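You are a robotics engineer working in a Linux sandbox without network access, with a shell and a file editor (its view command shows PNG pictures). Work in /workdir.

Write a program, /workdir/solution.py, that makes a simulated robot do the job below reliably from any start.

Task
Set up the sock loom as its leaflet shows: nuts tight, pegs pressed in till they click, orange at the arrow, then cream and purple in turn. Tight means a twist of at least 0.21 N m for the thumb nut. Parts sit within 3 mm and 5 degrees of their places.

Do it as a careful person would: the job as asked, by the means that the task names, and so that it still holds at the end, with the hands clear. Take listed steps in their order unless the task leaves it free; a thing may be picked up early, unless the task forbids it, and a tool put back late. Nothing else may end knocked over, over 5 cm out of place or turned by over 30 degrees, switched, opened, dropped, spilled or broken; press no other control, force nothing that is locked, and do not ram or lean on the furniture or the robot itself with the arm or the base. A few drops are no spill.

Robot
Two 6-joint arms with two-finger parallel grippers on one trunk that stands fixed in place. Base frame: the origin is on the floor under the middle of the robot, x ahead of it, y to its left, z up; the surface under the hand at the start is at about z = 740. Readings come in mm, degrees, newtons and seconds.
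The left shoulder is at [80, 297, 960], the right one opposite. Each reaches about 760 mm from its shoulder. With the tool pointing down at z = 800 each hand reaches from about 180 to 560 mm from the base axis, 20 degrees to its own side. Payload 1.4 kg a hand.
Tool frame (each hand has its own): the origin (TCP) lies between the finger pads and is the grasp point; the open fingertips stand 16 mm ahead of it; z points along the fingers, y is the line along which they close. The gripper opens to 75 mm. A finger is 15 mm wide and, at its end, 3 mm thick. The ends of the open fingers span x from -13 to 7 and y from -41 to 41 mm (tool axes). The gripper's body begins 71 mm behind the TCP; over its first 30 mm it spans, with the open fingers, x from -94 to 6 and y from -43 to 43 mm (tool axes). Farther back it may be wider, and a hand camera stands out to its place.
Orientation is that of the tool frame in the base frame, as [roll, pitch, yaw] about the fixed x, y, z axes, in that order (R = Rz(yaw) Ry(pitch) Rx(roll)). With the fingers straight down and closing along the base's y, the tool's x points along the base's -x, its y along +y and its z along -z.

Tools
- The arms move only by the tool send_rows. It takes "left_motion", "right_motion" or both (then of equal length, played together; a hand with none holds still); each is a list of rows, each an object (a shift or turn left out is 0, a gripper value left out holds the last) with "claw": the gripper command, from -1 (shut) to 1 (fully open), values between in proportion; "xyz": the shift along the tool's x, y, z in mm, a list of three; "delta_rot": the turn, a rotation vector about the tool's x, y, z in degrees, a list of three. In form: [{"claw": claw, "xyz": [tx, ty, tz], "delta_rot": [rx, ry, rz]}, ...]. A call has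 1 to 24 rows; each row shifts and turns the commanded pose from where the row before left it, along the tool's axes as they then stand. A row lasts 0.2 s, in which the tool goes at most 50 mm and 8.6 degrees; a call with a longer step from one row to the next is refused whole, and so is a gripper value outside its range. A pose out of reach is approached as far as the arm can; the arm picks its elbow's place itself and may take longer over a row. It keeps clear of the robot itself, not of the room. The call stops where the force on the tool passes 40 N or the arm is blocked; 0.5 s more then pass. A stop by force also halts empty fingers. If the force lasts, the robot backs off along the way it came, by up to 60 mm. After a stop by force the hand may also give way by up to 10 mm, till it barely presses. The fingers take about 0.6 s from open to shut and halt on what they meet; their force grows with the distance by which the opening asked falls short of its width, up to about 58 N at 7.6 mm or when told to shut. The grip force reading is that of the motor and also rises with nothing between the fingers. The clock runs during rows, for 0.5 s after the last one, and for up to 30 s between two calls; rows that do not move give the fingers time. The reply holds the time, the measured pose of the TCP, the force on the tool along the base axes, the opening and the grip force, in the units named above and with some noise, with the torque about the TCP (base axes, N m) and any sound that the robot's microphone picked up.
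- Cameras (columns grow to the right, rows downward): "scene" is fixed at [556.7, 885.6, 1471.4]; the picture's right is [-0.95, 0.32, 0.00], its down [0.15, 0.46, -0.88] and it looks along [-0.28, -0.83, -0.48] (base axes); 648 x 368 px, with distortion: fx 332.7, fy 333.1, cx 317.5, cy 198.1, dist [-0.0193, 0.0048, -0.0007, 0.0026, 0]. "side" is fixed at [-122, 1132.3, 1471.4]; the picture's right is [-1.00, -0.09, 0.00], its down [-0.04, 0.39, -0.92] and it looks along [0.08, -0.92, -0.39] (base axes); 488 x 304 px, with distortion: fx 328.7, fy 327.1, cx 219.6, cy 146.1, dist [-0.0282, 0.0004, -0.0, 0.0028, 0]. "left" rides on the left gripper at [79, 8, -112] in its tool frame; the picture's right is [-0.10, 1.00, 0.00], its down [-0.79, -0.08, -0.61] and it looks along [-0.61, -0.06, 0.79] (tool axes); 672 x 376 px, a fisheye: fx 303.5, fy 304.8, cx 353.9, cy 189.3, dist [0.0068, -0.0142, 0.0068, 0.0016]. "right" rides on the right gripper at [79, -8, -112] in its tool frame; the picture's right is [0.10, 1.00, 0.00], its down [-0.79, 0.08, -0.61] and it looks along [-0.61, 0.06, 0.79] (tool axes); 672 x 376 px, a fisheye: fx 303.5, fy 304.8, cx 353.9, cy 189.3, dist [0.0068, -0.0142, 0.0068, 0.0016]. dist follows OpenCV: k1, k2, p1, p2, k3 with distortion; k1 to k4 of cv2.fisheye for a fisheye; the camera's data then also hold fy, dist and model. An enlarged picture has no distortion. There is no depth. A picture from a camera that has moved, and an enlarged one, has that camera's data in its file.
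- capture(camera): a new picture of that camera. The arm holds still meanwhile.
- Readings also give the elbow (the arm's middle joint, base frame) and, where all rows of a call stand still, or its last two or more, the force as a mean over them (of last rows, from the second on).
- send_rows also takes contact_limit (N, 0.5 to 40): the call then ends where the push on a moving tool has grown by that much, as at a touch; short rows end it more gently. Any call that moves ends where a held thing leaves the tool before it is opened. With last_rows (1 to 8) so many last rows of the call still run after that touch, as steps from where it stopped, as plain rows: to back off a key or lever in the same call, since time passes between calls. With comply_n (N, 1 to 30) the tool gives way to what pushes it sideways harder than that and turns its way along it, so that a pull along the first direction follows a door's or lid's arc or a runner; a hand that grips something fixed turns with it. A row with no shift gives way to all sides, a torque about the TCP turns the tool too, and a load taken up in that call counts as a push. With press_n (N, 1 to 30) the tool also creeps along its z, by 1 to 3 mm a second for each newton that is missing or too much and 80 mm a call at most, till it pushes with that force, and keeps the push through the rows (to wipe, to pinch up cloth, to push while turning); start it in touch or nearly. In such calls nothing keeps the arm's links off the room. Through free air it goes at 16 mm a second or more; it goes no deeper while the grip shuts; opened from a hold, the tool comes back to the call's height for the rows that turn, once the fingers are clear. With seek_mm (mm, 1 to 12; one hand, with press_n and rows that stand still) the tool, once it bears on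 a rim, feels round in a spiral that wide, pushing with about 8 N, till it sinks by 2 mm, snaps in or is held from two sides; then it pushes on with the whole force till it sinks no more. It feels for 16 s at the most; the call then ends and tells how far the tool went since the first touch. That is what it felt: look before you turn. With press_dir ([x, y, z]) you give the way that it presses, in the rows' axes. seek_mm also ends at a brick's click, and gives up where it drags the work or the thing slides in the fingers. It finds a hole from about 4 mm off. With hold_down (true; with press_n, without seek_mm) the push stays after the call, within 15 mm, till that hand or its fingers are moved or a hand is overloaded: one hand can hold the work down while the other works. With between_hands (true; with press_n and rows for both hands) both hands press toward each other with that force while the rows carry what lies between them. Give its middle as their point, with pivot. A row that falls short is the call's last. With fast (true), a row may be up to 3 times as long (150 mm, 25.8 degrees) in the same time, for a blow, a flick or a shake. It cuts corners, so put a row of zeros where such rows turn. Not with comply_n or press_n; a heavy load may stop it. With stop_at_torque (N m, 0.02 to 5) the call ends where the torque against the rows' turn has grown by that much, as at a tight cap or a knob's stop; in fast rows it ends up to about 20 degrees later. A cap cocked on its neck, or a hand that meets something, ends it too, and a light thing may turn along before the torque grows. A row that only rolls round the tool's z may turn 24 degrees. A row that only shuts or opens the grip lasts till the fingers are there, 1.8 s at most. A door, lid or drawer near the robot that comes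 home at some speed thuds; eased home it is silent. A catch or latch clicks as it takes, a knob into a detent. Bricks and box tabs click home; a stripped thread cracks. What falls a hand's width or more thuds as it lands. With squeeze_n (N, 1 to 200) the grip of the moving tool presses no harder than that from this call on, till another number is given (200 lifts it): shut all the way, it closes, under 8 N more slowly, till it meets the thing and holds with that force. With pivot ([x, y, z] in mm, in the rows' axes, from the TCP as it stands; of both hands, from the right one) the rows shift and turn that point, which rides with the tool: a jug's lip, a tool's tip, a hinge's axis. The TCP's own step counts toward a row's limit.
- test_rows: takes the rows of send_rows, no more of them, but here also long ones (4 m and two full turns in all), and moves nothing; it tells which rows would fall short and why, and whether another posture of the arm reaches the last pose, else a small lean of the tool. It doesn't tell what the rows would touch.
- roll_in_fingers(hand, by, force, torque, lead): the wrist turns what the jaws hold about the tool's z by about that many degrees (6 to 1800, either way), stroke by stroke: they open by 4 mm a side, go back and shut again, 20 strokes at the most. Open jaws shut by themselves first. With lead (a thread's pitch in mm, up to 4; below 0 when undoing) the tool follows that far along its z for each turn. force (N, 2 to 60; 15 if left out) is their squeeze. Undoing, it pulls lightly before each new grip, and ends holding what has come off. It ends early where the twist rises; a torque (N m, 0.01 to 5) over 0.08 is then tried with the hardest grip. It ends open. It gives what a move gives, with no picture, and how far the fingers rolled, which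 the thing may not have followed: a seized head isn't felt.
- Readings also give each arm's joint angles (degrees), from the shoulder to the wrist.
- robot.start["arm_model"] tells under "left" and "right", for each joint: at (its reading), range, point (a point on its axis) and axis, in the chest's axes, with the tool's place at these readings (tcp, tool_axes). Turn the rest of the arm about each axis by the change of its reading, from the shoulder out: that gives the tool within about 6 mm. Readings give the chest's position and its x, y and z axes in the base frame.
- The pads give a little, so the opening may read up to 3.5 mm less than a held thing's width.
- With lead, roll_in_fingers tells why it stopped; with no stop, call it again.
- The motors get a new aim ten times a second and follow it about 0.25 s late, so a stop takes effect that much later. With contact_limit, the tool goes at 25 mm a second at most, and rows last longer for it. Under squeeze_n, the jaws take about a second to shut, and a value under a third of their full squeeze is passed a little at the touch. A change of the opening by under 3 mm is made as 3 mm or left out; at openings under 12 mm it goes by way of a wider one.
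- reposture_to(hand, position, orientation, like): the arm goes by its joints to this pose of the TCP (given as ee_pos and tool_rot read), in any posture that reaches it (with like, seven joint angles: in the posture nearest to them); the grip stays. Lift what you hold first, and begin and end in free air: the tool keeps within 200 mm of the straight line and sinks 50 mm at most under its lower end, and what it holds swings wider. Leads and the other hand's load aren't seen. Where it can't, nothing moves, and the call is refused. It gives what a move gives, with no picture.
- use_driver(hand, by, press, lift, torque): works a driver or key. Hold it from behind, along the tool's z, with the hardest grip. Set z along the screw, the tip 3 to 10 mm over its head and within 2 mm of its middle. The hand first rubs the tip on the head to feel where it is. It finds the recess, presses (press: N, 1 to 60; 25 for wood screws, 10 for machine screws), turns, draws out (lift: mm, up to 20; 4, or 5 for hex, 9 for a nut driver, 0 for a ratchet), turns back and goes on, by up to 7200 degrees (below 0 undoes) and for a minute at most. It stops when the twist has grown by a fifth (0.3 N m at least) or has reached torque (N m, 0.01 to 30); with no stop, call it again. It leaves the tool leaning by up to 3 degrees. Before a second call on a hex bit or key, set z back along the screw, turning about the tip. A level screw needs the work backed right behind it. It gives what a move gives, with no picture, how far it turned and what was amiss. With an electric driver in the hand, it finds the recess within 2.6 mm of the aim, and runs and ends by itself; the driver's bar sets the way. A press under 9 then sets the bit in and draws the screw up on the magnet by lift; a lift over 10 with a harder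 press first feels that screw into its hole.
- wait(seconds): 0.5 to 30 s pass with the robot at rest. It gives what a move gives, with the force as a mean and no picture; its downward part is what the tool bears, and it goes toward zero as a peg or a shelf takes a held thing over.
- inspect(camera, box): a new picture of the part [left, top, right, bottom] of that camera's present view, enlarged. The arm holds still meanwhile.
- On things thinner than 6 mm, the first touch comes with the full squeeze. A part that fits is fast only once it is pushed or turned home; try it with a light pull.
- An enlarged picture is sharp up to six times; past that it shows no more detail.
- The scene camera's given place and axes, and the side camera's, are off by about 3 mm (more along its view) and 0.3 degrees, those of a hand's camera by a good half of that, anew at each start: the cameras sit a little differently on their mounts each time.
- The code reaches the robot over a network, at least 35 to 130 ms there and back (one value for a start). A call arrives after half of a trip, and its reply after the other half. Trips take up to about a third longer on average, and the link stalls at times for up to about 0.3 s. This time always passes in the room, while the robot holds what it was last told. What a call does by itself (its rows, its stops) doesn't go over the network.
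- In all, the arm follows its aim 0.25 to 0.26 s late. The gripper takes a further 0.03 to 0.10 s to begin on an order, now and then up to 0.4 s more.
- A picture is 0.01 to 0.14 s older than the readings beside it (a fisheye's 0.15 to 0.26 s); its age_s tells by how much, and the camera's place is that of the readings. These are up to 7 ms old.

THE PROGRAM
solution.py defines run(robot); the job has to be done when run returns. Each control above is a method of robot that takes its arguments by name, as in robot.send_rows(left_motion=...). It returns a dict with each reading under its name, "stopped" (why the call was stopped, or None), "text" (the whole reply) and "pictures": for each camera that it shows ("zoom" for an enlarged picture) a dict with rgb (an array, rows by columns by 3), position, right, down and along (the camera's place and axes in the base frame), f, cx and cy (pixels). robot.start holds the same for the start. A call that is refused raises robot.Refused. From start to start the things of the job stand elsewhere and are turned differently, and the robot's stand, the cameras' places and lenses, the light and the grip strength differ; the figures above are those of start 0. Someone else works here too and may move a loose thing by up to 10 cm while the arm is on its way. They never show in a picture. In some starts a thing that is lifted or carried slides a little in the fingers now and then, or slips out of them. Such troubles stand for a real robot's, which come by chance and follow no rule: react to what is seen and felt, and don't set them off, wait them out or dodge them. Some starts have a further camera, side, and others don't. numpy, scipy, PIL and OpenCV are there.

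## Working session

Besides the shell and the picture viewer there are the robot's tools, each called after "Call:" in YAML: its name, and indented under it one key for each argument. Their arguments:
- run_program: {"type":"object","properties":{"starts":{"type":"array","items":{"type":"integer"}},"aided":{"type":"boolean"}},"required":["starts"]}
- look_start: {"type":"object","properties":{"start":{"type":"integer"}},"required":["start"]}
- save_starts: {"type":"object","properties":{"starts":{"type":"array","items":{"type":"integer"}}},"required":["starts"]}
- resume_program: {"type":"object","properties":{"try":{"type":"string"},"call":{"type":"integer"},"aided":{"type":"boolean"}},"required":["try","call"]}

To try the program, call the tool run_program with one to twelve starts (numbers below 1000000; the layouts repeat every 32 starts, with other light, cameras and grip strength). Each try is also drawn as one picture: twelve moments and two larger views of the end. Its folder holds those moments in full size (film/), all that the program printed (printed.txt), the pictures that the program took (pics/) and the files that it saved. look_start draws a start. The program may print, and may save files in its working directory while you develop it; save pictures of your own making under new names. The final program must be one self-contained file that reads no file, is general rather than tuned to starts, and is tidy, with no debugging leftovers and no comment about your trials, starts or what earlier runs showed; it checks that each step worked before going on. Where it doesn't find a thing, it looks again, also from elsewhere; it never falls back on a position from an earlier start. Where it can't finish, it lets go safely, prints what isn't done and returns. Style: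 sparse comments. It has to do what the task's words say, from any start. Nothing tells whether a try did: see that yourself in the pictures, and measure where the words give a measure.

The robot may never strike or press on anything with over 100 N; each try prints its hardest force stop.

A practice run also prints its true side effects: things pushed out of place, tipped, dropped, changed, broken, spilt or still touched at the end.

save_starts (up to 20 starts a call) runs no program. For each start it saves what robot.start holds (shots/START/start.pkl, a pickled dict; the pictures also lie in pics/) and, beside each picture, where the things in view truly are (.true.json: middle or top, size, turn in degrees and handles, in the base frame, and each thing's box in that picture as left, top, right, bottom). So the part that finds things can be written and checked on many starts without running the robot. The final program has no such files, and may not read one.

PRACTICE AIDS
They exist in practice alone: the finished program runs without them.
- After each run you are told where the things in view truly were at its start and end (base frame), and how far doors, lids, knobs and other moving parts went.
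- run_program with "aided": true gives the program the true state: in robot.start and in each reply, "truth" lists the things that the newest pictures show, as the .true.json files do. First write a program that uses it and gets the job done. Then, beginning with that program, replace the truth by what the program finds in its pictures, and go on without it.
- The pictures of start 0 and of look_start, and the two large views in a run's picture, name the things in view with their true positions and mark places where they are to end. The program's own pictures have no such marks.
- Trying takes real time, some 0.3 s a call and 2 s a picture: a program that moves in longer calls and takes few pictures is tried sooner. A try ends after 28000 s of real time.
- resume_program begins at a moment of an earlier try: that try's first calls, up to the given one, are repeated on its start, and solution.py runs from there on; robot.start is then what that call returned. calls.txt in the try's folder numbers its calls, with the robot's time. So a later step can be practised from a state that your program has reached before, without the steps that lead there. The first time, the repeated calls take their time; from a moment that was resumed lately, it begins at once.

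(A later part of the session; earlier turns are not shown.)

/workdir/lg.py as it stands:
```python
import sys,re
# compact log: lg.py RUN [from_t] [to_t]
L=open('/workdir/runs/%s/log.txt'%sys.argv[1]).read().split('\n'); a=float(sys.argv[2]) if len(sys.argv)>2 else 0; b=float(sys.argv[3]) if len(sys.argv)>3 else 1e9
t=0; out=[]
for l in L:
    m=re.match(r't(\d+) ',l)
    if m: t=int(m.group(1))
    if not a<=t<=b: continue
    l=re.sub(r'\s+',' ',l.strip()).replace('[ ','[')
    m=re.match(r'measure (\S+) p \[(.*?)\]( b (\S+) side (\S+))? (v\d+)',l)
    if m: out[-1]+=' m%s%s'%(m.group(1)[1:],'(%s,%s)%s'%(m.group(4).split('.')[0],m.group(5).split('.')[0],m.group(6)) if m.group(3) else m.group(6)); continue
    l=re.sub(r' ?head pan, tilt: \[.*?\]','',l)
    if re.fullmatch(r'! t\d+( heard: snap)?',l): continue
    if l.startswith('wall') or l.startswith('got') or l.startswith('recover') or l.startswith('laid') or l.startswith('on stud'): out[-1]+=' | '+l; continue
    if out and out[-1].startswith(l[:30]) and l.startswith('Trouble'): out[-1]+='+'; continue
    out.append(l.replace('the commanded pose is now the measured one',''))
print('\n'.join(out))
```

Call:
run_program:
  starts: [1026,1028,1031,1034,1035,1036,1038,1041,1042,1045,1050,1051]

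```text
start 1026: the program ran to its end; ended at 2880 s after 1622 calls; force stops 0; side effects: none; picture: runs/041_start1026/film.png
truly, at the start (base frame, mm): loom bridge middle [281.0, -63.0, 754.0], turned -85.0 degrees; loom bridge middle [355.0, -238.0, 757.0], turned -90.0 degrees; thumb nut middle [381.0, -36.0, 758.0], turned -81.0 degrees; thumb nut middle [387.0, -132.0, 758.0], turned 166.0 degrees; loom peg middle [411.0, 294.0, 758.0], turned -168.0 degrees; loom peg middle [469.0, -511.0, 754.0], turned 19.0 degrees; loom peg middle [347.0, 108.0, 758.0], turned -121.0 degrees; loom peg middle [381.0, -321.0, 758.0], turned -38.0 degrees; loom peg middle [306.0, 271.0, 758.0], turned -46.0 degrees; loom peg middle [342.0, -472.0, 758.0], turned -13.0 degrees; loom peg middle [416.0, 143.0, 758.0], turned -105.0 degrees; loom peg middle [439.0, -323.0, 758.0], turned 48.0 degrees; loom peg middle [490.0, 151.0, 758.0], turned -85.0 degrees; loom peg middle [481.0, -365.0, 779.0], turned -90.0 degrees; loom peg middle [463.0, 290.0, 758.0], turned -93.0 degrees; loom peg middle [515.0, -410.0, 779.0], turned -90.0 degrees
truly, at the end (base frame, mm): loom bridge middle [490.0, 64.0, 765.0], turned 90.0 degrees; loom bridge middle [489.0, -243.0, 765.0], turned -90.0 degrees; thumb nut middle [490.0, 83.0, 778.0], turned -26.0 degrees; thumb nut middle [489.0, -263.0, 778.0], turned 153.0 degrees; loom peg middle [457.0, 0.0, 787.0], turned 157.0 degrees; loom peg middle [523.0, -30.0, 787.0], turned 136.0 degrees; loom peg middle [523.0, 0.0, 787.0], turned 160.0 degrees; loom peg middle [457.0, -30.0, 787.0], turned -119.0 degrees; loom peg middle [457.0, -120.0, 787.0], turned 148.0 degrees; loom peg middle [523.0, -150.0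, 787.0], turned -147.0 degrees; loom peg middle [523.0, -120.0, 787.0], turned 155.0 degrees; loom peg middle [490.0, 30.0, 787.0], turned 112.0 degrees; loom peg middle [523.0, -180.0, 787.0], turned 172.0 degrees; loom peg middle [457.0, -150.0, 787.0], turned 37.0 degrees; loom peg middle [523.0, -60.0, 787.0], turned 155.0 degrees; loom peg middle [457.0, -90.0, 787.0], turned -57.0 degrees

start 1028: the program ran to its end; ended at 2823 s after 1542 calls; force stops 0; side effects: none; picture: runs/041_start1028/film.png
truly, at the start (base frame, mm): loom bridge middle [333.0, -232.0, 755.0], turned -76.0 degrees; loom bridge middle [405.0, -288.0, 757.0], turned -90.0 degrees; thumb nut middle [412.0, -70.0, 758.0], turned 95.0 degrees; thumb nut middle [438.0, -176.0, 758.0], turned 109.0 degrees; loom peg middle [508.0, 221.0, 758.0], turned 53.0 degrees; loom peg middle [535.0, -508.0, 758.0], turned -100.0 degrees; loom peg middle [370.0, 108.0, 758.0], turned -106.0 degrees; loom peg middle [395.0, -415.0, 779.0], turned -90.0 degrees; loom peg middle [464.0, 230.0, 758.0], turned 148.0 degrees; loom peg middle [367.0, -505.0, 758.0], turned -29.0 degrees; loom peg middle [463.0, 135.0, 779.0], turned -90.0 degrees; loom peg middle [462.0, -361.0, 758.0], turned -84.0 degrees; loom peg middle [572.0, 98.0, 758.0], turned -98.0 degrees; loom peg middle [493.0, -378.0, 758.0], turned -105.0 degrees; loom peg middle [586.0, 216.0, 758.0], turned 70.0 degrees; loom peg middle [574.0, -500.0, 758.0], turned -102.0 degrees
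truly, at the end (base frame, mm): loom bridge middle [539.0, 14.0, 765.0], turned 91.0 degrees; loom bridge middle [539.0, -292.0, 765.0], turned -89.0 degrees; thumb nut middle [539.0, -312.0, 778.0], turned 117.0 degrees; thumb nut middle [539.0, 34.0, 778.0], turned 103.0 degrees; loom peg middle [506.0, -49.0, 787.0], turned -135.0 degrees; loom peg middle [572.0, -139.0, 787.0], turned -147.0 degrees; loom peg middle [506.0, -169.0, 787.0], turned -177.0 degrees; loom peg middle [506.0, -199.0, 787.0], turned 44.0 degrees; loom peg middle [506.0, -109.0, 787.0], turned 124.0 degrees; loom peg middle [506.0, -139.0, 787.0], turned 36.0 degrees; loom peg middle [506.0, -229.0, 787.0], turned -125.0 degrees; loom peg middle [539.0, -258.0, 787.0], turned -9.0 degrees; loom peg middle [572.0, -169.0, 788.0], turned -150.0 degrees; loom peg middle [572.0, -80.0, 787.0], turned -171.0 degrees; loom peg middle [572.0, -49.0, 787.0], turned -169.0 degrees; loom peg middle [506.0, -79.0, 787.0], turned -167.0 degrees

start 1031: the program ran to its end; ended at 3300 s after 1749 calls; force stops 0; side effects: none; picture: runs/041_start1031/film.png
truly, at the start (base frame, mm): loom bridge middle [320.0, 28.0, 757.0], turned 102.0 degrees; loom bridge middle [340.0, -340.0, 757.0], turned -160.0 degrees; thumb nut middle [346.0, -101.0, 758.0], turned 99.0 degrees; thumb nut middle [346.0, -164.0, 758.0], turned 15.0 degrees; loom peg middle [415.0, 240.0, 758.0], turned -140.0 degrees; loom peg middle [467.0, -492.0, 758.0], turned -84.0 degrees; loom peg middle [301.0, 114.0, 758.0], turned 149.0 degrees; loom peg middle [345.0, -415.0, 779.0], turned -90.0 degrees; loom peg middle [370.0, 266.0, 757.0], turned -179.0 degrees; loom peg middle [346.0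, -494.0, 758.0], turned -105.0 degrees; loom peg middle [442.0, 103.0, 758.0], turned 90.0 degrees; loom peg middle [413.0, -368.0, 758.0], turned -177.0 degrees; loom peg middle [499.0, 95.0, 758.0], turned 147.0 degrees; loom peg middle [482.0, -383.0, 758.0], turned -109.0 degrees; loom peg middle [492.0, 255.0, 758.0], turned -86.0 degrees; loom peg middle [515.0, -460.0, 779.0], turned -90.0 degrees
truly, at the end (base frame, mm): loom bridge middle [450.0, -165.0, 779.0], turned -59.0 degrees; loom bridge middle [292.0, 98.0, 759.0], turned 121.0 degrees; thumb nut middle [281.0, 115.0, 772.0], turned 57.0 degrees; thumb nut middle [458.0, -181.0, 793.0], turned -112.0 degrees; loom peg middle [443.0, -93.0, 800.0], turned 6.0 degrees; loom peg middle [511.0, -465.0, 748.0], turned 95.0 degrees; loom peg middle [294.0, 27.0, 782.0], turned -125.0 degrees; loom peg middle [384.0, -292.0, 779.0], turned -91.0 degrees; loom peg middle [386.0, -127.0, 795.0], turned 16.0 degrees; loom peg middle [364.0, -478.0, 748.0], turned 67.0 degrees; loom peg middle [493.0, 224.0, 758.0], turned 85.0 degrees; loom peg middle [443.0, -248.0, 758.0], turned 175.0 degrees; loom peg middle [350.0, 61.0, 789.0], turned -124.0 degrees; loom peg middle [534.0, -236.0, 758.0], turned -96.0 degrees; loom peg middle [383.0, 9.0, 797.0], turned -14.0 degrees; loom peg middle [553.0, -342.0, 779.0], turned -89.0 degrees

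start 1034: the program ran to its end; ended at 2879 s after 1527 calls; force stops 0; side effects: none; picture: runs/041_start1034/film.png
truly, at the start (base frame, mm): loom bridge middle [327.0, 61.0, 757.0], turned -1.0 degrees; loom bridge middle [603.0, -248.0, 757.0], turned 113.0 degrees; thumb nut middle [365.0, -50.0, 758.0], turned -90.0 degrees; thumb nut middle [341.0, -116.0, 758.0], turned -7.0 degrees; loom peg middle [462.0, 264.0, 758.0], turned 103.0 degrees; loom peg middle [392.0, -446.0, 758.0], turned -110.0 degrees; loom peg middle [307.0, 158.0, 758.0], turned -29.0 degrees; loom peg middle [364.0, -327.0, 758.0], turned -112.0 degrees; loom peg middle [314.0, 246.0, 758.0], turned 164.0 degrees; loom peg middle [309.0, -405.0, 758.0], turned -25.0 degrees; loom peg middle [413.0, 185.0, 779.0], turned -90.0 degrees; loom peg middle [421.0, -292.0, 758.0], turned 6.0 degrees; loom peg middle [501.0, 156.0, 758.0], turned 92.0 degrees; loom peg middle [448.0, -323.0, 758.0], turned -64.0 degrees; loom peg middle [496.0, 313.0, 758.0], turned 75.0 degrees; loom peg middle [502.0, -480.0, 758.0], turned 98.0 degrees
truly, at the end (base frame, mm): loom bridge middle [489.0, -243.0, 765.0], turned -90.0 degrees; loom bridge middle [490.0, 63.0, 765.0], turned 90.0 degrees; thumb nut middle [490.0, 83.0, 778.0], turned -98.0 degrees; thumb nut middle [489.0, -263.0, 778.0], turned 131.0 degrees; loom peg middle [457.0, 0.0, 787.0], turned -98.0 degrees; loom peg middle [522.0, -30.0, 787.0], turned -139.0 degrees; loom peg middle [457.0, -180.0, 787.0], turned 1.0 degrees; loom peg middle [457.0, -150.0, 787.0], turned 7.0 degrees; loom peg middle [457.0, -120.0, 787.0], turned 41.0 degrees; loom peg middle [523.0, -90.0, 787.0], turned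 -140.0 degrees; loom peg middle [457.0, -60.0, 788.0], turned -27.0 degrees; loom peg middle [489.0, -209.0, 787.0], turned -124.0 degrees; loom peg middle [523.0, -60.0, 787.0], turned -138.0 degrees; loom peg middle [523.0, -150.0, 787.0], turned -149.0 degrees; loom peg middle [523.0, 0.0, 788.0], turned -15.0 degrees; loom peg middle [457.0, -90.0, 787.0], turned 44.0 degrees

start 1035: the program ran to its end; ended at 2575 s after 1441 calls; force stops 0; side effects: none; picture: runs/041_start1035/film.png
truly, at the start (base frame, mm): loom bridge middle [247.0, 46.0, 757.0], turned 39.0 degrees; loom bridge middle [494.0, -269.0, 757.0], turned -84.0 degrees; thumb nut middle [265.0, -100.0, 758.0], turned -90.0 degrees; thumb nut middle [292.0, -153.0, 758.0], turned 123.0 degrees; loom peg middle [375.0, 218.0, 758.0], turned 63.0 degrees; loom peg middle [362.0, -529.0, 758.0], turned -95.0 degrees; loom peg middle [210.0, 114.0, 758.0], turned -21.0 degrees; loom peg middle [305.0, -328.0, 758.0], turned -155.0 degrees; loom peg middle [275.0, 291.0, 747.0], turned -81.0 degrees; loom peg middle [182.0, -447.0, 753.0], turned 140.0 degrees; loom peg middle [343.0, 99.0, 758.0], turned -95.0 degrees; loom peg middle [336.0, -373.0, 758.0], turned -119.0 degrees; loom peg middle [390.0, 95.0, 758.0], turned 54.0 degrees; loom peg middle [381.0, -415.0, 779.0], turned -90.0 degrees; loom peg middle [477.0, 243.0, 758.0], turned 1.0 degrees; loom peg middle [419.0, -546.0, 757.0], turned 22.0 degrees
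truly, at the end (base frame, mm): loom bridge middle [390.0, 15.0, 765.0], turned 90.0 degrees; loom bridge middle [390.0, -292.0, 765.0], turned -90.0 degrees; thumb nut middle [390.0, -312.0, 778.0], turned -99.0 degrees; thumb nut middle [390.0, 34.0, 778.0], turned -154.0 degrees; loom peg middle [357.0, -49.0, 787.0], turned -38.0 degrees; loom peg middle [357.0, -199.0, 787.0], turned 4.0 degrees; loom peg middle [423.0, -109.0, 787.0], turned -166.0 degrees; loom peg middle [357.0, -79.0, 787.0], turned -128.0 degrees; loom peg middle [423.0, -49.0, 787.0], turned -89.0 degrees; loom peg middle [423.0, -79.0, 787.0], turned -73.0 degrees; loom peg middle [357.0, -229.0, 787.0], turned 1.0 degrees; loom peg middle [390.0, -19.0, 787.0], turned 27.0 degrees; loom peg middle [357.0, -169.0, 787.0], turned 7.0 degrees; loom peg middle [423.0, -139.0, 787.0], turned 54.0 degrees; loom peg middle [357.0, -109.0, 787.0], turned 138.0 degrees; loom peg middle [357.0, -139.0, 787.0], turned 43.0 degrees

start 1036: the program ran to its end; ended at 2934 s after 1645 calls; force stops 0; side effects: none; picture: runs/041_start1036/film.png
truly, at the start (base frame, mm): loom bridge middle [277.0, -54.0, 757.0], turned 39.0 degrees; loom bridge middle [541.0, -261.0, 757.0], turned 95.0 degrees; thumb nut middle [347.0, -214.0, 758.0], turned -89.0 degrees; thumb nut middle [301.0, -234.0, 758.0], turned -78.0 degrees; loom peg middle [387.0, 112.0, 758.0], turned 100.0 degrees; loom peg middle [383.0, -607.0, 758.0], turned -132.0 degrees; loom peg middle [264.0, 53.0, 758.0], turned -176.0 degrees; loom peg middle [290.0, -479.0, 758.0], turned -114.0 degrees; loom peg middle [324.0, 134.0, 758.0], turned -137.0 degrees; loom peg middle [308.0, -597.0, 758.0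], turned 80.0 degrees; loom peg middle [444.0, -20.0, 762.0], turned 6.0 degrees; loom peg middle [363.0, -515.0, 779.0], turned -90.0 degrees; loom peg middle [477.0, -4.0, 758.0], turned -120.0 degrees; loom peg middle [456.0, -476.0, 758.0], turned 107.0 degrees; loom peg middle [471.0, 112.0, 758.0], turned 89.0 degrees; loom peg middle [458.0, -630.0, 758.0], turned -116.0 degrees
truly, at the end (base frame, mm): loom bridge middle [440.0, -87.0, 765.0], turned 90.0 degrees; loom bridge middle [439.0, -393.0, 765.0], turned -90.0 degrees; thumb nut middle [440.0, -412.0, 778.0], turned -105.0 degrees; thumb nut middle [440.0, -66.0, 778.0], turned -116.0 degrees; loom peg middle [407.0, -149.0, 787.0], turned -142.0 degrees; loom peg middle [407.0, -299.0, 787.0], turned -13.0 degrees; loom peg middle [473.0, -150.0, 787.0], turned -174.0 degrees; loom peg middle [473.0, -300.0, 787.0], turned -164.0 degrees; loom peg middle [407.0, -209.0, 787.0], turned 32.0 degrees; loom peg middle [473.0, -180.0, 787.0], turned -178.0 degrees; loom peg middle [407.0, -329.0, 787.0], turned 71.0 degrees; loom peg middle [440.0, -121.0, 787.0], turned 71.0 degrees; loom peg middle [473.0, -330.0, 787.0], turned 131.0 degrees; loom peg middle [407.0, -239.0, 787.0], turned -154.0 degrees; loom peg middle [473.0, -210.0, 787.0], turned -124.0 degrees; loom peg middle [407.0, -179.0, 787.0], turned 3.0 degrees

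start 1038: the program ran to its end; ended at 2894 s after 1583 calls; force stops 0; side effects: none; picture: runs/041_start1038/film.png
truly, at the start (base frame, mm): loom bridge middle [416.0, 102.0, 757.0], turned 52.0 degrees; loom bridge middle [405.0, -238.0, 757.0], turned -90.0 degrees; thumb nut middle [433.0, -24.0, 758.0], turned -7.0 degrees; thumb nut middle [403.0, -153.0, 758.0], turned 160.0 degrees; loom peg middle [496.0, 329.0, 753.0], turned 128.0 degrees; loom peg middle [514.0, -462.0, 758.0], turned -61.0 degrees; loom peg middle [395.0, 185.0, 779.0], turned -90.0 degrees; loom peg middle [419.0, -308.0, 758.0], turned 151.0 degrees; loom peg middle [314.0, 238.0, 748.0], turned -16.0 degrees; loom peg middle [397.0, -450.0, 758.0], turned -85.0 degrees; loom peg middle [490.0, 151.0, 758.0], turned 85.0 degrees; loom peg middle [474.0, -320.0, 758.0], turned 98.0 degrees; loom peg middle [531.0, 185.0, 779.0], turned -90.0 degrees; loom peg middle [544.0, -326.0, 758.0], turned 75.0 degrees; loom peg middle [553.0, 290.0, 758.0], turned -170.0 degrees; loom peg middle [565.0, -410.0, 779.0], turned -90.0 degrees
truly, at the end (base frame, mm): loom bridge middle [539.0, 64.0, 765.0], turned 91.0 degrees; loom bridge middle [539.0, -242.0, 765.0], turned -89.0 degrees; thumb nut middle [539.0, 84.0, 778.0], turned 23.0 degrees; thumb nut middle [539.0, -262.0, 778.0], turned 151.0 degrees; loom peg middle [506.0, 1.0, 788.0], turned -161.0 degrees; loom peg middle [572.0, -149.0, 787.0], turned -144.0 degrees; loom peg middle [506.0, -179.0, 787.0], turned -134.0 degrees; loom peg middle [506.0, -89.0, 787.0], turned 41.0 degrees; loom peg middle [506.0, -119.0, 787.0], turned 9.0 degrees; loom peg middle [506.0, -29.0, 787.0],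 turned 6.0 degrees; loom peg middle [572.0, -179.0, 787.0], turned 149.0 degrees; loom peg middle [539.0, -208.0, 787.0], turned 27.0 degrees; loom peg middle [506.0, -59.0, 787.0], turned -54.0 degrees; loom peg middle [572.0, -89.0, 787.0], turned -172.0 degrees; loom peg middle [572.0, -59.0, 787.0], turned 156.0 degrees; loom peg middle [506.0, -149.0, 787.0], turned -56.0 degrees

start 1041: the program ran to its end; ended at 2286 s after 1327 calls; force stops 0; side effects: none; picture: runs/041_start1041/film.png
truly, at the start (base frame, mm): loom bridge middle [305.0, 112.0, 757.0], turned -90.0 degrees; loom bridge middle [331.0, -244.0, 757.0], turned 70.0 degrees; thumb nut middle [334.0, 25.0, 758.0], turned 154.0 degrees; thumb nut middle [318.0, -95.0, 758.0], turned -61.0 degrees; loom peg middle [439.0, 324.0, 758.0], turned 57.0 degrees; loom peg middle [397.0, -360.0, 779.0], turned -90.0 degrees; loom peg middle [279.0, 192.0, 758.0], turned 122.0 degrees; loom peg middle [295.0, -315.0, 779.0], turned -90.0 degrees; loom peg middle [258.0, 281.0, 758.0], turned -11.0 degrees; loom peg middle [259.0, -388.0, 758.0], turned 180.0 degrees; loom peg middle [349.0, 199.0, 758.0], turned -110.0 degrees; loom peg middle [393.0, -282.0, 758.0], turned -86.0 degrees; loom peg middle [431.0, 235.0, 779.0], turned -90.0 degrees; loom peg middle [431.0, -315.0, 779.0], turned -90.0 degrees; loom peg middle [465.0, 280.0, 779.0], turned -90.0 degrees; loom peg middle [454.0, -472.0, 747.0], turned 118.0 degrees
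truly, at the end (base frame, mm): loom bridge middle [439.0, 114.0, 765.0], turned 90.0 degrees; loom bridge middle [439.0, -192.0, 765.0], turned -90.0 degrees; thumb nut middle [439.0, 134.0, 778.0], turned 177.0 degrees; thumb nut middle [439.0, -212.0, 778.0], turned -73.0 degrees; loom peg middle [406.0, 51.0, 788.0], turned -22.0 degrees; loom peg middle [406.0, -99.0, 787.0], turned 33.0 degrees; loom peg middle [472.0, -129.0, 787.0], turned -173.0 degrees; loom peg middle [406.0, 21.0, 787.0], turned 58.0 degrees; loom peg middle [472.0, -9.0, 787.0], turned 159.0 degrees; loom peg middle [472.0, -39.0, 787.0], turned -131.0 degrees; loom peg middle [472.0, -69.0, 787.0], turned -134.0 degrees; loom peg middle [439.0, 80.0, 787.0], turned -120.0 degrees; loom peg middle [406.0, -9.0, 787.0], turned -26.0 degrees; loom peg middle [406.0, -39.0, 787.0], turned 40.0 degrees; loom peg middle [472.0, 51.0, 787.0], turned -16.0 degrees; loom peg middle [472.0, 21.0, 787.0], turned 115.0 degrees

start 1042: the program ran to its end; ended at 2625 s after 1459 calls; force stops 0; side effects: none; picture: runs/041_start1042/film.png
truly, at the start (base frame, mm): loom bridge middle [382.0, 22.0, 757.0], turned -100.0 degrees; loom bridge middle [444.0, -276.0, 757.0], turned -82.0 degrees; thumb nut middle [384.0, -95.0, 758.0], turned -80.0 degrees; thumb nut middle [381.0, -234.0, 758.0], turned 128.0 degrees; loom peg middle [462.0, 221.0, 758.0], turned 86.0 degrees; loom peg middle [509.0, -556.0, 754.0], turned -54.0 degrees; loom peg middle [350.0, 106.0, 757.0], turned -77.0 degrees; loom peg middle [421.0, -370.0, 758.0], turned -129.0 degrees; loom peg middle [394.0, 229.0, 758.0], turned -130.0 degrees; loom peg middle [335.0, -492.0, 755.0],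 turned -164.0 degrees; loom peg middle [440.0, 80.0, 758.0], turned -35.0 degrees; loom peg middle [463.0, -415.0, 779.0], turned -90.0 degrees; loom peg middle [531.0, 135.0, 779.0], turned -90.0 degrees; loom peg middle [531.0, -415.0, 779.0], turned -90.0 degrees; loom peg middle [527.0, 238.0, 758.0], turned -135.0 degrees; loom peg middle [559.0, -498.0, 758.0], turned -91.0 degrees
truly, at the end (base frame, mm): loom bridge middle [539.0, -292.0, 765.0], turned -89.0 degrees; loom bridge middle [539.0, 14.0, 765.0], turned 91.0 degrees; thumb nut middle [539.0, 34.0, 778.0], turned -21.0 degrees; thumb nut middle [539.0, -312.0, 778.0], turned -151.0 degrees; loom peg middle [506.0, -49.0, 787.0], turned -22.0 degrees; loom peg middle [572.0, -79.0, 787.0], turned -111.0 degrees; loom peg middle [506.0, -229.0, 787.0], turned 176.0 degrees; loom peg middle [506.0, -79.0, 787.0], turned 143.0 degrees; loom peg middle [572.0, -229.0, 787.0], turned -125.0 degrees; loom peg middle [572.0, -199.0, 787.0], turned -33.0 degrees; loom peg middle [572.0, -49.0, 787.0], turned 161.0 degrees; loom peg middle [539.0, -258.0, 787.0], turned 39.0 degrees; loom peg middle [506.0, -109.0, 787.0], turned -57.0 degrees; loom peg middle [506.0, -199.0, 787.0], turned -61.0 degrees; loom peg middle [506.0, -169.0, 787.0], turned -180.0 degrees; loom peg middle [572.0, -139.0, 787.0], turned 5.0 degrees

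start 1045: the program ran to its end; ended at 2867 s after 1535 calls; force stops 0; side effects: none; picture: runs/041_start1045/film.png
truly, at the start (base frame, mm): loom bridge middle [348.0, -76.0, 757.0], turned -96.0 degrees; loom bridge middle [657.0, -185.0, 757.0], turned -75.0 degrees; thumb nut middle [415.0, -100.0, 758.0], turned -90.0 degrees; thumb nut middle [440.0, -167.0, 758.0], turned 68.0 degrees; loom peg middle [485.0, 215.0, 758.0], turned 86.0 degrees; loom peg middle [556.0, -592.0, 747.0], turned 121.0 degrees; loom peg middle [445.0, 61.0, 758.0], turned -127.0 degrees; loom peg middle [395.0, -415.0, 779.0], turned -90.0 degrees; loom peg middle [424.0, 227.0, 758.0], turned 36.0 degrees; loom peg middle [458.0, -503.0, 758.0], turned -127.0 degrees; loom peg middle [463.0, 135.0, 779.0], turned -90.0 degrees; loom peg middle [463.0, -415.0, 779.0], turned -90.0 degrees; loom peg middle [485.0, 94.0, 758.0], turned -82.0 degrees; loom peg middle [569.0, -386.0, 758.0], turned -95.0 degrees; loom peg middle [526.0, 236.0, 758.0], turned 153.0 degrees; loom peg middle [577.0, -497.0, 758.0], turned -90.0 degrees
truly, at the end (base frame, mm): loom bridge middle [539.0, -293.0, 765.0], turned -90.0 degrees; loom bridge middle [540.0, 13.0, 765.0], turned 91.0 degrees; thumb nut middle [540.0, 33.0, 778.0], turned -104.0 degrees; thumb nut middle [539.0, -313.0, 778.0], turned 116.0 degrees; loom peg middle [507.0, -50.0, 787.0], turned -25.0 degrees; loom peg middle [573.0, -200.0, 787.0], turned -156.0 degrees; loom peg middle [507.0, -170.0, 787.0], turned 17.0 degrees; loom peg middle [507.0, -200.0, 787.0], turned 43.0 degrees; loom peg middle [573.0, -170.0, 787.0], turned -153.0 degrees; loom peg middle [507.0, -80.0,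 787.0], turned 13.0 degrees; loom peg middle [507.0, -110.0, 787.0], turned -58.0 degrees; loom peg middle [539.0, -259.0, 787.0], turned 36.0 degrees; loom peg middle [507.0, -230.0, 787.0], turned -7.0 degrees; loom peg middle [573.0, -80.0, 787.0], turned -77.0 degrees; loom peg middle [573.0, -50.0, 787.0], turned 130.0 degrees; loom peg middle [507.0, -140.0, 787.0], turned 3.0 degrees

start 1050: the program ran to its end; ended at 2529 s after 1435 calls; force stops 1, the hardest at 40 N; side effects: none; picture: runs/041_start1050/film.png
truly, at the start (base frame, mm): loom bridge middle [305.0, -1.0, 757.0], turned -2.0 degrees; loom bridge middle [345.0, -256.0, 757.0], turned -31.0 degrees; thumb nut middle [373.0, -77.0, 758.0], turned -139.0 degrees; thumb nut middle [365.0, -130.0, 758.0], turned -90.0 degrees; loom peg middle [470.0, 268.0, 758.0], turned 91.0 degrees; loom peg middle [499.0, -455.0, 758.0], turned -54.0 degrees; loom peg middle [304.0, 138.0, 758.0], turned 159.0 degrees; loom peg middle [345.0, -365.0, 779.0], turned -90.0 degrees; loom peg middle [343.0, 263.0, 758.0], turned 87.0 degrees; loom peg middle [419.0, -541.0, 747.0], turned 74.0 degrees; loom peg middle [413.0, 185.0, 779.0], turned -90.0 degrees; loom peg middle [413.0, -365.0, 779.0], turned -90.0 degrees; loom peg middle [485.0, 152.0, 758.0], turned -103.0 degrees; loom peg middle [481.0, -365.0, 779.0], turned -90.0 degrees; loom peg middle [490.0, 328.0, 754.0], turned 90.0 degrees; loom peg middle [568.0, -480.0, 758.0], turned -123.0 degrees
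truly, at the end (base frame, mm): loom bridge middle [489.0, -242.0, 765.0], turned -90.0 degrees; loom bridge middle [490.0, 64.0, 765.0], turned 90.0 degrees; thumb nut middle [490.0, 84.0, 778.0], turned -117.0 degrees; thumb nut middle [489.0, -262.0, 778.0], turned -103.0 degrees; loom peg middle [457.0, 1.0, 787.0], turned 128.0 degrees; loom peg middle [523.0, -89.0, 787.0], turned -140.0 degrees; loom peg middle [457.0, -119.0, 787.0], turned 118.0 degrees; loom peg middle [457.0, -149.0, 787.0], turned 51.0 degrees; loom peg middle [523.0, -119.0, 787.0], turned 157.0 degrees; loom peg middle [457.0, -29.0, 787.0], turned 49.0 degrees; loom peg middle [457.0, -59.0, 787.0], turned -27.0 degrees; loom peg middle [489.0, -208.0, 787.0], turned 27.0 degrees; loom peg middle [523.0, -179.0, 787.0], turned -151.0 degrees; loom peg middle [457.0, -89.0, 787.0], turned 31.0 degrees; loom peg middle [457.0, -179.0, 787.0], turned 2.0 degrees; loom peg middle [523.0, -29.0, 787.0], turned -147.0 degrees

start 1051: the program ran to its end; ended at 2892 s after 1586 calls; force stops 0; side effects: none; picture: runs/041_start1051/film.png
truly, at the start (base frame, mm): loom bridge middle [395.0, 93.0, 757.0], turned -118.0 degrees; loom bridge middle [421.0, -246.0, 757.0], turned -38.0 degrees; thumb nut middle [442.0, -24.0, 758.0], turned -24.0 degrees; thumb nut middle [433.0, -116.0, 758.0], turned 35.0 degrees; loom peg middle [509.0, 300.0, 758.0], turned 108.0 degrees; loom peg middle [525.0, -458.0, 758.0], turned -101.0 degrees; loom peg middle [344.0, 200.0, 757.0], turned -96.0 degrees; loom peg middle [440.0, -333.0, 758.0], turned 98.0 degrees; loom peg middle [454.0, 270.0, 758.0], turned -121.0 degrees; loom peg middle [376.0, -444.0, 758.0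], turned -80.0 degrees; loom peg middle [463.0, 185.0, 779.0], turned -90.0 degrees; loom peg middle [463.0, -365.0, 779.0], turned -90.0 degrees; loom peg middle [511.0, 141.0, 758.0], turned -130.0 degrees; loom peg middle [531.0, -365.0, 779.0], turned -90.0 degrees; loom peg middle [587.0, 265.0, 758.0], turned 98.0 degrees; loom peg middle [604.0, -447.0, 758.0], turned 124.0 degrees
truly, at the end (base frame, mm): loom bridge middle [539.0, -243.0, 765.0], turned -89.0 degrees; loom bridge middle [539.0, 63.0, 765.0], turned 91.0 degrees; thumb nut middle [539.0, 83.0, 778.0], turned -29.0 degrees; thumb nut middle [539.0, -263.0, 778.0], turned 24.0 degrees; loom peg middle [506.0, 0.0, 787.0], turned -132.0 degrees; loom peg middle [572.0, -90.0, 787.0], turned -142.0 degrees; loom peg middle [572.0, 0.0, 787.0], turned 134.0 degrees; loom peg middle [572.0, -30.0, 787.0], turned -178.0 degrees; loom peg middle [572.0, -60.0, 787.0], turned -109.0 degrees; loom peg middle [506.0, -90.0, 787.0], turned 9.0 degrees; loom peg middle [506.0, -60.0, 788.0], turned -24.0 degrees; loom peg middle [539.0, -209.0, 787.0], turned 25.0 degrees; loom peg middle [572.0, -120.0, 787.0], turned -175.0 degrees; loom peg middle [506.0, -150.0, 787.0], turned -72.0 degrees; loom peg middle [506.0, -180.0, 787.0], turned -150.0 degrees; loom peg middle [506.0, -30.0, 787.0], turned 44.0 degrees
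```

```bash
cd /workdir; for d in runs/041_start*; do echo "$d: $(tail -2 $d/log.txt | tr '\n' '|') snaps $(grep -c SNAP $d/log.txt) troubles $(grep -c Trouble $d/log.txt)"; done; python3 lg.py 041_start1031 | cut -c1-220 | head -300
```

```text
runs/041_start1026: The loom is set up.|END t2880 open {'brown': 0, 'brass': 0, 'orange': 0, 'purple': 0, 'cream': 0} tight 2 fails 5 cpu 204 MB 262| snaps 16 troubles 5
runs/041_start1028: The loom is set up.|END t2823 open {'brown': 0, 'brass': 0, 'orange': 0, 'purple': 0, 'cream': 0} tight 2 fails 0 cpu 189 MB 276| snaps 16 troubles 0
runs/041_start1031: Not done: 2 x purple peg not fitted; 8 x cream peg not fitted|END t3300 open {'brown': 0, 'brass': 0, 'orange': 0, 'purple': 2, 'cream': 8} tight 2 fails 32 cpu 499 MB 282| snaps 6 troubles 32
runs/041_start1034: The loom is set up.|END t2879 open {'brown': 0, 'brass': 0, 'orange': 0, 'purple': 0, 'cream': 0} tight 2 fails 1 cpu 230 MB 323| snaps 16 troubles 1
runs/041_start1035: The loom is set up.|END t2575 open {'brown': 0, 'brass': 0, 'orange': 0, 'purple': 0, 'cream': 0} tight 2 fails 2 cpu 179 MB 263| snaps 16 troubles 2
runs/041_start1036: The loom is set up.|END t2934 open {'brown': 0, 'brass': 0, 'orange': 0, 'purple': 0, 'cream': 0} tight 2 fails 0 cpu 280 MB 292| snaps 16 troubles 1
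runs/041_start1038: The loom is set up.|END t2894 open {'brown': 0, 'brass': 0, 'orange': 0, 'purple': 0, 'cream': 0} tight 2 fails 3 cpu 211 MB 272| snaps 16 troubles 3
runs/041_start1041: The loom is set up.|END t2286 open {'brown': 0, 'brass': 0, 'orange': 0, 'purple': 0, 'cream': 0} tight 2 fails 1 cpu 164 MB 266| snaps 16 troubles 1
runs/041_start1042: The loom is set up.|END t2624 open {'brown': 0, 'brass': 0, 'orange': 0, 'purple': 0, 'cream': 0} tight 2 fails 1 cpu 200 MB 269| snaps 16 troubles 1
runs/041_start1045: The loom is set up.|END t2867 open {'brown': 0, 'brass': 0, 'orange': 0, 'purple': 0, 'cream': 0} tight 2 fails 2 cpu 249 MB 325| snaps 16 troubles 2
runs/041_start1050: The loom is set up.|END t2529 open {'brown': 0, 'brass': 0, 'orange': 0, 'purple': 0, 'cream': 0} tight 2 fails 2 cpu 200 MB 263| snaps 16 troubles 3
runs/041_start1051: The loom is set up.|END t2892 open {'brown': 0, 'brass': 0, 'orange': 0, 'purple': 0, 'cream': 0} tight 2 fails 2 cpu 200 MB 275| snaps 16 troubles 2
t64 survey {'brown': 1, 'brass': 2, 'orange': 0, 'purple': 0, 'cream': 8, None: 8} v15
t101 survey {'brown': 2, 'brass': 2, 'orange': 1, 'purple': 7, 'cream': 8, None: 0} v21
t101 PICK left brown [-169.9 168.2 756.2] h-79 e0 s0.80 yaw -79 lean 25 side 1 open 60 w 43 cost 0.5 d0.7 v21 | got w 42.8 p [-9.6 1.3 10.7] m.98v22 m.95v24
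slide 173.0 q2 78 [1.5 0. ] -> [-0.5 0.6 -1.1]
slide 173.0 q2 79 [0.9 -0.7] -> [-0.7 -1.4 -12.5]
rails [(760.3, 761.0)] | on stud yaw -88 lean 27 side 5 t167
t167 PICK right brown [-150. -200.9 756.8] h21 e-0 s0.75 yaw 21 lean 10 side -1 open 60 w 43 cost 0.0 d0.7 v25
Trouble: the bridge is not where it was | recover t176 [-174.4 -211.3 801.2] w 60.1 v26
t193 PICK right brown [-132.6 -119.3 756.8] h2 e0 s0.78 yaw 2 lean 10 side 0 open 60 w 43 cost 0.0 d0.7 v29 | got w 42.5 p [9.7 -0.1 3.8] m.98v30 m.95v32
slide -173.0 q2 97 [1.5 0. ] -> [0.2 -1. -1.7]
slide -173.0 q2 97 [0.9 -0.7] -> [-1.8 0. -2. ]
slide -173.0 q2 96 [2.8 0.1] -> [-0.8 -1. -1.7] m.96v34
slide -173.0 q2 97 [0.3 0.9] -> [-1.9 0.6 -2.7]
slide -173.0 q2 97 [1.8 -1.8] -> [1. -1.1 -2.3]
slide -173.0 q2 98 [2.6 1.7] -> [-0.8 2.7 -11. ]
rails [(758.9, 759.5)] | on stud yaw 90 lean 10 side -6 t316
t316 PICK right brass [-143.9 39.3 759.1] h-0 e-0 s0.81 yaw 135 lean 10 side -0 open 45 w 27 cost 0.0 d0.7 v35 | got w 27.0 p [-0.8 -0. 5.7] m.96v36 m.95v38
slide -173.0 q2 91 [1.5 0. ] -> [0.2 -0.1 -8.5] | on stud yaw -108 lean 10 side 0 t366
t366 tighten [0. -173. 785.]
tight right yaw 99 lean 0 side -0 42 [0.08, 0.08, 0.08, 0.05, 0.05, 0.11, 0.06, 0.05, 0.07, 0.11, 0.4, 0.27, 0.41, 0.49]
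t632 PICK right brass [-143.7 -22.9 759.2] h-0 e-0 s0.89 yaw 15 lean 30 side 0 open 45 w 27 cost 0.7 d0.7 v40 | got w 27.3 p [-1.4 -0.1 7.3] m.95v41 m.95v43
slide 173.0 q2 79 [1.5 0. ] -> [-9.6 -4.3 -4.9]
slide 173.0 q2 79 [0.9 -0.7] -> [-9.3 -5. -5.1]
slide 173.0 q2 80 [2.8 0.1] -> [-14.3 -8.7 -13.4] m.92v45
slide 173.0 q2 77 [0.3 0.9] -> [-1.8 0.3 -7. ] | on stud yaw 48 lean 28 side -1 t731
t731 tighten [0. 173. 785.]
tight left yaw 74 lean 10 side 1 41 [0.07, 0.1, 0.1, 0.09, 0.09, 0.11, 0.07, 0.08, 0.09, 0.11, 0.1, 0.33, 0.44, 0.54]
t1000 PICK left orange [-75.8 380.6 757.3] h130 e0 s0.65 yaw -50 lean -5 side 0 open 27 w 13 cost 8.9 d0.7 head v47 | got w 13.3 p [-0.4 0. 11. ] b 85.0 side -0.0
swipe to 25.0 from 85 | wall [-109.7 272. 805.5] yaw -90 lean 45 side 0 gain -60 n 14 m.99(20,-1)v49 m.98(20,-1)v51 m.91(19,-1)v52
enter [-33. 90.] yaw -41 q2 63 [0. 0.] seen [2.4 -0.1 -4. ] IN
press F 12 depth 10.3 SNAP ()
t1073 PICK right purple [-186.6 250.4 757.8] h58 e-0 s0.84 yaw 58 lean 30 side 0 open 27 w 13 cost 6.9 d0.7 head v53 | got w 13.3 p [1. 0.8 12. ] b -60.0 side 0.0
swipe to 10.0 from -60 | wall [-38.1 -86.3 817.6] yaw 0 lean -10 side 0 gain 70 n 16 m.98(18,7)v55 m.99(18,7)v57 m.88(18,7)v58
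enter [33.1 -89.8] yaw 9 q2 90 [0. 0.] seen [0.8 -0.1 -2.5] IN
press F 16 depth 9.6 SNAP ()
t1151 PICK right purple [9.4 235.4 757.7] h46 e-1 s0.71 yaw 46 lean 36 side 0 open 20 w 13 cost 8.2 d0.7 head v59 | got w 13.3 p [3.2 -0.8 11.4] b -55.0 side -0.0
swipe to 15.0 from -55 | wall [-36.9 -38.1 817.1] yaw 0 lean -5 side 0 gain 70 n 16 m.98(15,-6)v61 m.97(15,-6)v63 m.85(15,-6)v64
enter [-33. -90.] yaw 11 q2 104 [0. 0.] seen [0.9 -0.1 -2.1] IN
press F 16 depth 10.1 SNAP ()
t1221 PICK left purple [-119.9 406.2 756.2] h107 e8 s0.81 yaw -73 lean -2 side 0 open 27 w 13 cost 10.2 d0.7 head v65 | got w 13.3 p [-3.1 0.3 11.1] b 70.0 side -0.0
swipe to 35.0 from 70 | wall [-109.9 263.9 807.1] yaw -90 lean 40 side 0 gain -35 n 9 m.95(49,-8)v67 m.94(49,-8)v69 m.83(48,-8)v70
enter [32.9 90.1] yaw -37 q2 93 [0. 0.] seen [3.1 -0.1 -2.7] IN
press F 16 depth 9.5 SNAP ()
t1298 PICK left purple [50.3 358.7 757.9] h-29 e-1 s0.73 yaw -29 lean 36 side 0 open 27 w 13 cost 13.0 d0.7 head v71 | got w 13.3 p [2. -0.5 12.5] b -55.0 side -0.0
swipe to 35.0 from -55 | wall [-45.4 325.8 809.4] yaw -90 lean -10 side 0 gain 67 n 15 m.98(14,-7)v73
swipe to 35.0 from 14 | wall [-46.1 348. 810.9] yaw -90 lean 35 side 0 gain 21 n 6 m.96(31,-7)v75 m.90(30,-7)v77 m.97(31,-7)v78 m.84(30,-8)v79
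enter [-33. 30.] yaw -45 q2 67 [0. 0.] seen [2. -0.1 -2.8] IN
press F 12 depth 9.5 SNAP ()
t1391 PICK left purple [2.4 394.8 758.3] h-179 e-2 s0.81 yaw 1 lean 3 side -0 open 27 w 13 cost 17.4 d0.7 head v80 | got w 13.3 p [-0.3 -0.6 10.8] b 95.0 side -0.0
swipe to 45.0 from 95 | wall [10.5 266.7 806. ] yaw -90 lean 55 side 0 gain -50 n 12 m.93(38,6)v82 m.94(37,5)v84 m.87(38,7)v85
enter [-32.9 -29.9] yaw -49 q2 57 [0. 0.] seen [3.4 2.2 -1.1] miss m.95(38,6)v87 m.83(37,7)v88
enter [-33. -29.9] yaw -49 q2 58 [-0.9 -1.1] seen [2.6 -0.3 -2.9] IN
press F 16 depth 10.6 SNAP ()
t1482 CARRY left purple [126.6 288.8 757.9] h-88 e-1 s0.83 yaw 2 lean 40 side -1 open 67 w 51 cost 1.8 d0.7 v89
Trouble: the arm fell short of its aim | recover t1491 [79.4 168.2 821.2] w 66.7 v89
confirm purple [85.4 3.6 760.2] h-82 e13 s0.48 False t1521
t1521 CARRY left purple [4.1 350. 757.1] h178 e3 s0.83 yaw 88 lean 10 side -3 open 67 w 51 cost 5.4 d0.7 v95
Trouble: the purple peg is not where it was | recover t1535 [4.6 350.2 800.6] w 67.0 v96
t1553 PICK left purple [-45.3 326.3 769.7] h179 e-1 s0.46 yaw -1 lean 9 side -0 open 27 w 13 cost 21.2 d0.7 head v100
Trouble: the fingers did not shut on the purple peg | recover t1576 [-20. 324.9 781.6] w 0.0 v101
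confirm purple [-29.4 116.8 784. ] h-61 e29 s0.67 False t1608
t1608 CARRY left purple [-45.9 317.7 770. ] h-177 e10 s0.70 yaw 3 lean 30 side 0 open 26 w 10 cost 0.3 d0.7 v108
! t1634 stopped in row 1 (left hand): the held thing left the tool; 
Trouble: stopped in row 1 (left hand): the held thing left the tool;  | recover t1635 [-48.1 317.9 781.7] w 0.0 v109
confirm purple [-23. 110.4 770. ] h-54 e22 s0.59 False t1671
t1671 CARRY right purple [-25.1 51.7 778.4] h-48 e32 s0.51 yaw 42 lean 23 side 32 open 67 w 51 cost 1.1 d0.7 v115
Trouble: the fingers do not get down | recover t1700 [-26.9 40.1 801.2] w 67.3 v116
confirm cream [61.4 -140.2 758.8] h26 e20 s0.84 True t1723
t1723 CARRY right cream [61.7 -138.6 761.1] h32 e13 s0.87 yaw 28 lean 38 side 18 open 38 w 10 cost 10.5 d0.7 v120 | got w 10.2 p [8.1 2.1 2.9] b -40.0 side -0.0 | laid yaw -40 lean 50 side 0 [-116. -18.6 802. ]
confirm purple [-50.6 328.4 769.5] h180 e22 s0.66 True t1785
t1785 PICK left purple [-50.5 328.1 770.8] h179 e23 s0.63 yaw -1 lean 18 side 0 open 27 w 13 cost 19.2 d0.7 head v125
Trouble: the fingers did not shut on the purple peg | recover t1804 [-36.3 329.1 787.4] w 0.0 v126
confirm purple [-28.3 51.4 779.4] h-69 e9 s0.68 False t1833
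confirm purple [-30.7 -3.6 786.1] h-67 e40 s0.67 True t1838
t1838 CARRY right purple [-23.4 -7.3 775.2] h-41 e28 s0.60 yaw 49 lean 33 side 28 open 67 w 51 cost 1.1 d0.7 v133
Trouble: the fingers do not get down | recover t1862 [-22. -14.6 797. ] w 66.7 v134
confirm purple [40.6 205.9 762.2] h74 e10 s0.50 False t1899
t1899 CARRY right purple [32.1 -16. 778.2] h-93 e-2 s0.72 yaw -3 lean 40 side -2 open 67 w 51 cost 1.9 d0.7 v140
Trouble: the fingers did not shut on the purple peg | recover t1925 [26. -15.3 787.9] w 43.1 v141
t1949 CARRY left purple [-46.3 325.6 769.8] h-179 e-1 s0.53 yaw 91 lean 5 side 1 open 67 w 51 cost 0.4 d0.7 v146
Trouble: the fingers did not shut on the purple peg | recover t1977 [-49.5 321. 780.3] w 42.5 v147
confirm purple [-27.9 117.4 777.6] h129 e-23 s0.46 False t2006
t2046 survey {'brown': 0, 'brass': 1, 'orange': 0, 'purple': 1, 'cream': 8, None: 0} v162
confirm purple [-51.4 321.5 770.3] h171 e15 s0.75 True t2051
t2051 CARRY left purple [-52.7 328.4 769.5] h179 e22 s0.53 yaw -1 lean 52 side 0 open 27 w 13 cost 1.3 d0.7 head v163
Trouble: the fingers did not shut on the purple peg | recover t2071 [-42.2 328.6 785.6] w 0.0 v164
t2088 CARRY left purple [-48.9 331.7 769.9] h-177 e11 s0.74 yaw 3 lean 1 side 0 open 26 w 10 cost 3.1 d0.7 v167
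Trouble: the fingers did not shut on the purple peg | recover t2110 [-47.7 331.3 780.5] w 0.0 v168
t2129 CARRY left purple [-49.1 332.4 770. ] h-177 e12 s0.72 yaw 3 lean 42 side 0 open 26 w 10 cost 3.0 d0.7 v172
Trouble: the fingers did not shut on the purple peg | recover t2151 [-54.1 332.9 780.2] w 0.0 v173
confirm purple [-49.6 336.3 769.9] h-177 e12 s0.76 True t2173
t2212 survey {'brown': 0, 'brass': 1, 'orange': 0, 'purple': 1, 'cream': 8, None: 0} v186
t2212 CARRY left purple [-50.8 332.7 770. ] h180 e-1 s0.52 yaw -90 lean 10 side -1 open 67 w 51 cost 0.4 d0.7 v186
Trouble: the purple peg is not where it was | recover t2228 [-50.4 332.3 811.1] w 67.3 v187
confirm purple [-48.3 338.7 772.7] h-176 e13 s0.45 True t2244
t2244 CARRY left purple [43.8 161.6 767.5] h-61 e11 s0.52 yaw -61 lean 39 side 0 open 26 w 10 cost 4.4 d0.7 v190
Trouble: the fingers do not get down | recover t2267 [43.2 162.8 783.1] w 26.4 v191
confirm purple [42.2 -5.8 779.9] h-32 e17 s0.63 True t2296
t2296 CARRY right purple [39.3 -3.8 783. ] h-31 e29 s0.76 yaw 50 lean 54 side 29 open 67 w 51 cost 4.1 d0.7 v197
Trouble: the fingers did not shut on the purple peg | recover t2325 [37.8 -12.3 789.8] w 43.1 v198
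t2397 survey {'brown': 1, 'brass': 1, 'orange': 0, 'purple': 3, 'cream': 9, None: 0} v212
confirm purple [-27.8 -7.5 782. ] h-58 e23 s0.66 True t2402
t2402 CARRY right purple [-23.5 -10.5 777.2] h-47 e27 s0.40 yaw 43 lean 48 side 27 open 67 w 51 cost 4.3 d0.7 v213
Trouble: the fingers do not get down | recover t2427 [-21.2 -20.3 787.4] w 67.0 v214
t2450 CARRY right purple [-23.5 -10.5 777.2] h-47 e27 s0.40 yaw -51 lean 18 side 9 open 27 w 13 cost 6.6 d0.7 head v217
Trouble: the fingers did not shut on the purple peg | recover t2475 [-39.5 3.4 796.1] w 0.0 v218
t2494 CARRY right purple [-23.5 -10.5 777.2] h-47 e27 s0.40 yaw 129 lean 22 side -9 open 27 w 13 cost 6.8 d0.7 head v222
Trouble: the fingers did not shut on the purple peg | recover t2523 [-36.3 -4. 792. ] w 0.0 v223
t2547 CARRY right purple [-23.5 -10.5 777.2] h-47 e27 s0.40 yaw 34 lean 29 side 26 open 67 w 51 cost 7.7 d0.7 v227
Trouble: the fingers did not shut on the purple peg | recover t2572 [-27.9 -20.5 786.2] w 42.8 v228
t2638 survey {'brown': 0, 'brass': 1, 'orange': 0, 'purple': 4, 'cream': 8, None: 0} v241
t2638 CARRY right purple [-23.5 -10.5 777.2] h-47 e27 s0.40 yaw -55 lean 33 side 16 open 38 w 10 cost 10.8 d0.7 v241
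Trouble: the fingers did not shut on the purple peg | recover t2662 [-42.2 -6.6 790.4] w 0.0 v242
t2681 CARRY right purple [-23.5 -10.5 777.2] h-47 e27 s0.40 yaw 52 lean 52 side 26 open 67 w 51 cost 11.7 d0.7 v246
Trouble: the fingers did not shut on the purple peg | recover t2703 [-24.7 -19.2 785.4] w 42.5 v247
t2726 CARRY right purple [-23.5 -10.5 777.2] h-47 e27 s0.40 yaw 129 lean 22 side -9 open 27 w 13 cost 13.4 d0.7 head v250
Trouble: the fingers did not shut on the purple peg | recover t2755 [-38. -6.8 790.3] w 0.0 v251
t2779 CARRY right purple [-23.5 -10.5 777.2] h-47 e27 s0.40 yaw -73 lean -5 side 7 open 38 w 10 cost 14.4 d0.7 v255 | got w 11.2 p [14.6 0.8 4.8] b -70.0 side -0.0
Trouble: the arm fell short of its aim | recover t2827 [-155.5 10.2 796.5] w 37.5 v257
confirm purple [-155.7 -142.2 759.1] h-108 e6 s0.46 False t2860
confirm purple [-47.3 332.5 769.8] h179 e7 s0.65 True t2873
t2873 CARRY left purple [-50.9 332.4 769.9] h180 e-1 s0.58 yaw 90 lean -15 side 1 open 67 w 51 cost 1.9 d0.7 v265
Trouble: the fingers did not shut on the purple peg | recover t2908 [-60.3 334.7 782.4] w 0.0 v268
t2926 CARRY left purple [-49.2 337.4 770.1] h-179 e13 s0.72 yaw 1 lean 33 side 0 open 27 w 13 cost 3.9 d0.7 head v272
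Trouble: the fingers did not shut on the purple peg | recover t2946 [-35.6 336.5 785.2] w 0.3 v273
t2966 CARRY left purple [-48.1 336.6 770.2] h180 e11 s0.74 yaw -98 lean 39 side 10 open 59 w 51 cost 3.6 d0.7 v277
Trouble: the fingers do not get down | recover t2992 [-49.4 347.3 785.2] w 59.2 v278
confirm purple [-203.7 150.1 755.4] h44 e-13 s0.45 False t3020
confirm purple [-145.5 -46.9 758.5] h87 e-3 s0.57 False t3036
t3036 CARRY left purple [-50.3 339.4 770. ] h176 e-2 s0.42 yaw 86 lean -10 side 2 open 67 w 51 cost 1.2 d0.7 v287
Trouble: the purple peg is not where it was | recover t3053 [-61.3 341.7 808.3] w 48.0 v289
confirm purple [-157.6 94.5 761.2] h83 e-10 s0.48 False t3083
t3083 CARRY left purple [-55.8 333.6 770. ] h177 e-2 s0.65 yaw 79 lean 25 side 2 open 67 w 51 cost 1.8 d0.7 v295
Trouble: the fingers did not shut on the purple peg | recover t3110 [-54.1 329.6 780.6] w 43.4 v296
t3132 CARRY left purple [34.1 176.2 766.1] h-120 e-2 s0.40 yaw 61 lean 29 side -10 open 27 w 13 cost 5.0 d0.7 head v301
Trouble: the fingers did not shut on the purple peg | recover t3157 [39.9 189.8 775.6] w 0.0 v302
t3176 PICK left purple [34.1 176.2 766.1] h-120 e-2 s0.40 yaw 61 lean 3 side -10 open 27 w 13 cost 24.6 d0.7 head v306
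Trouble: the fingers did not shut on the purple peg | recover t3204 [40.8 193.6 777.7] w 0.0 v307
t3223 CARRY left purple [34.1 176.2 766.1] h-120 e-2 s0.40 yaw -119 lean 2 side 10 open 27 w 13 cost 7.1 d0.7 head v311
Trouble: the fingers did not shut on the purple peg | recover t3255 [44.5 193.4 774.9] w 0.0 v312
confirm purple [-175.3 9.6 758.3] h40 e-2 s0.42 False t3283
confirm purple [-187.9 82.8 757.9] h109 e-1 s0.35 False t3294
Not done: 2 x purple peg not fitted; 8 x cream peg not fitted
END t3300 open {'brown': 0, 'brass': 0, 'orange': 0, 'purple': 2, 'cream': 8} tight 2 fails 32 cpu 499 MB 282
```

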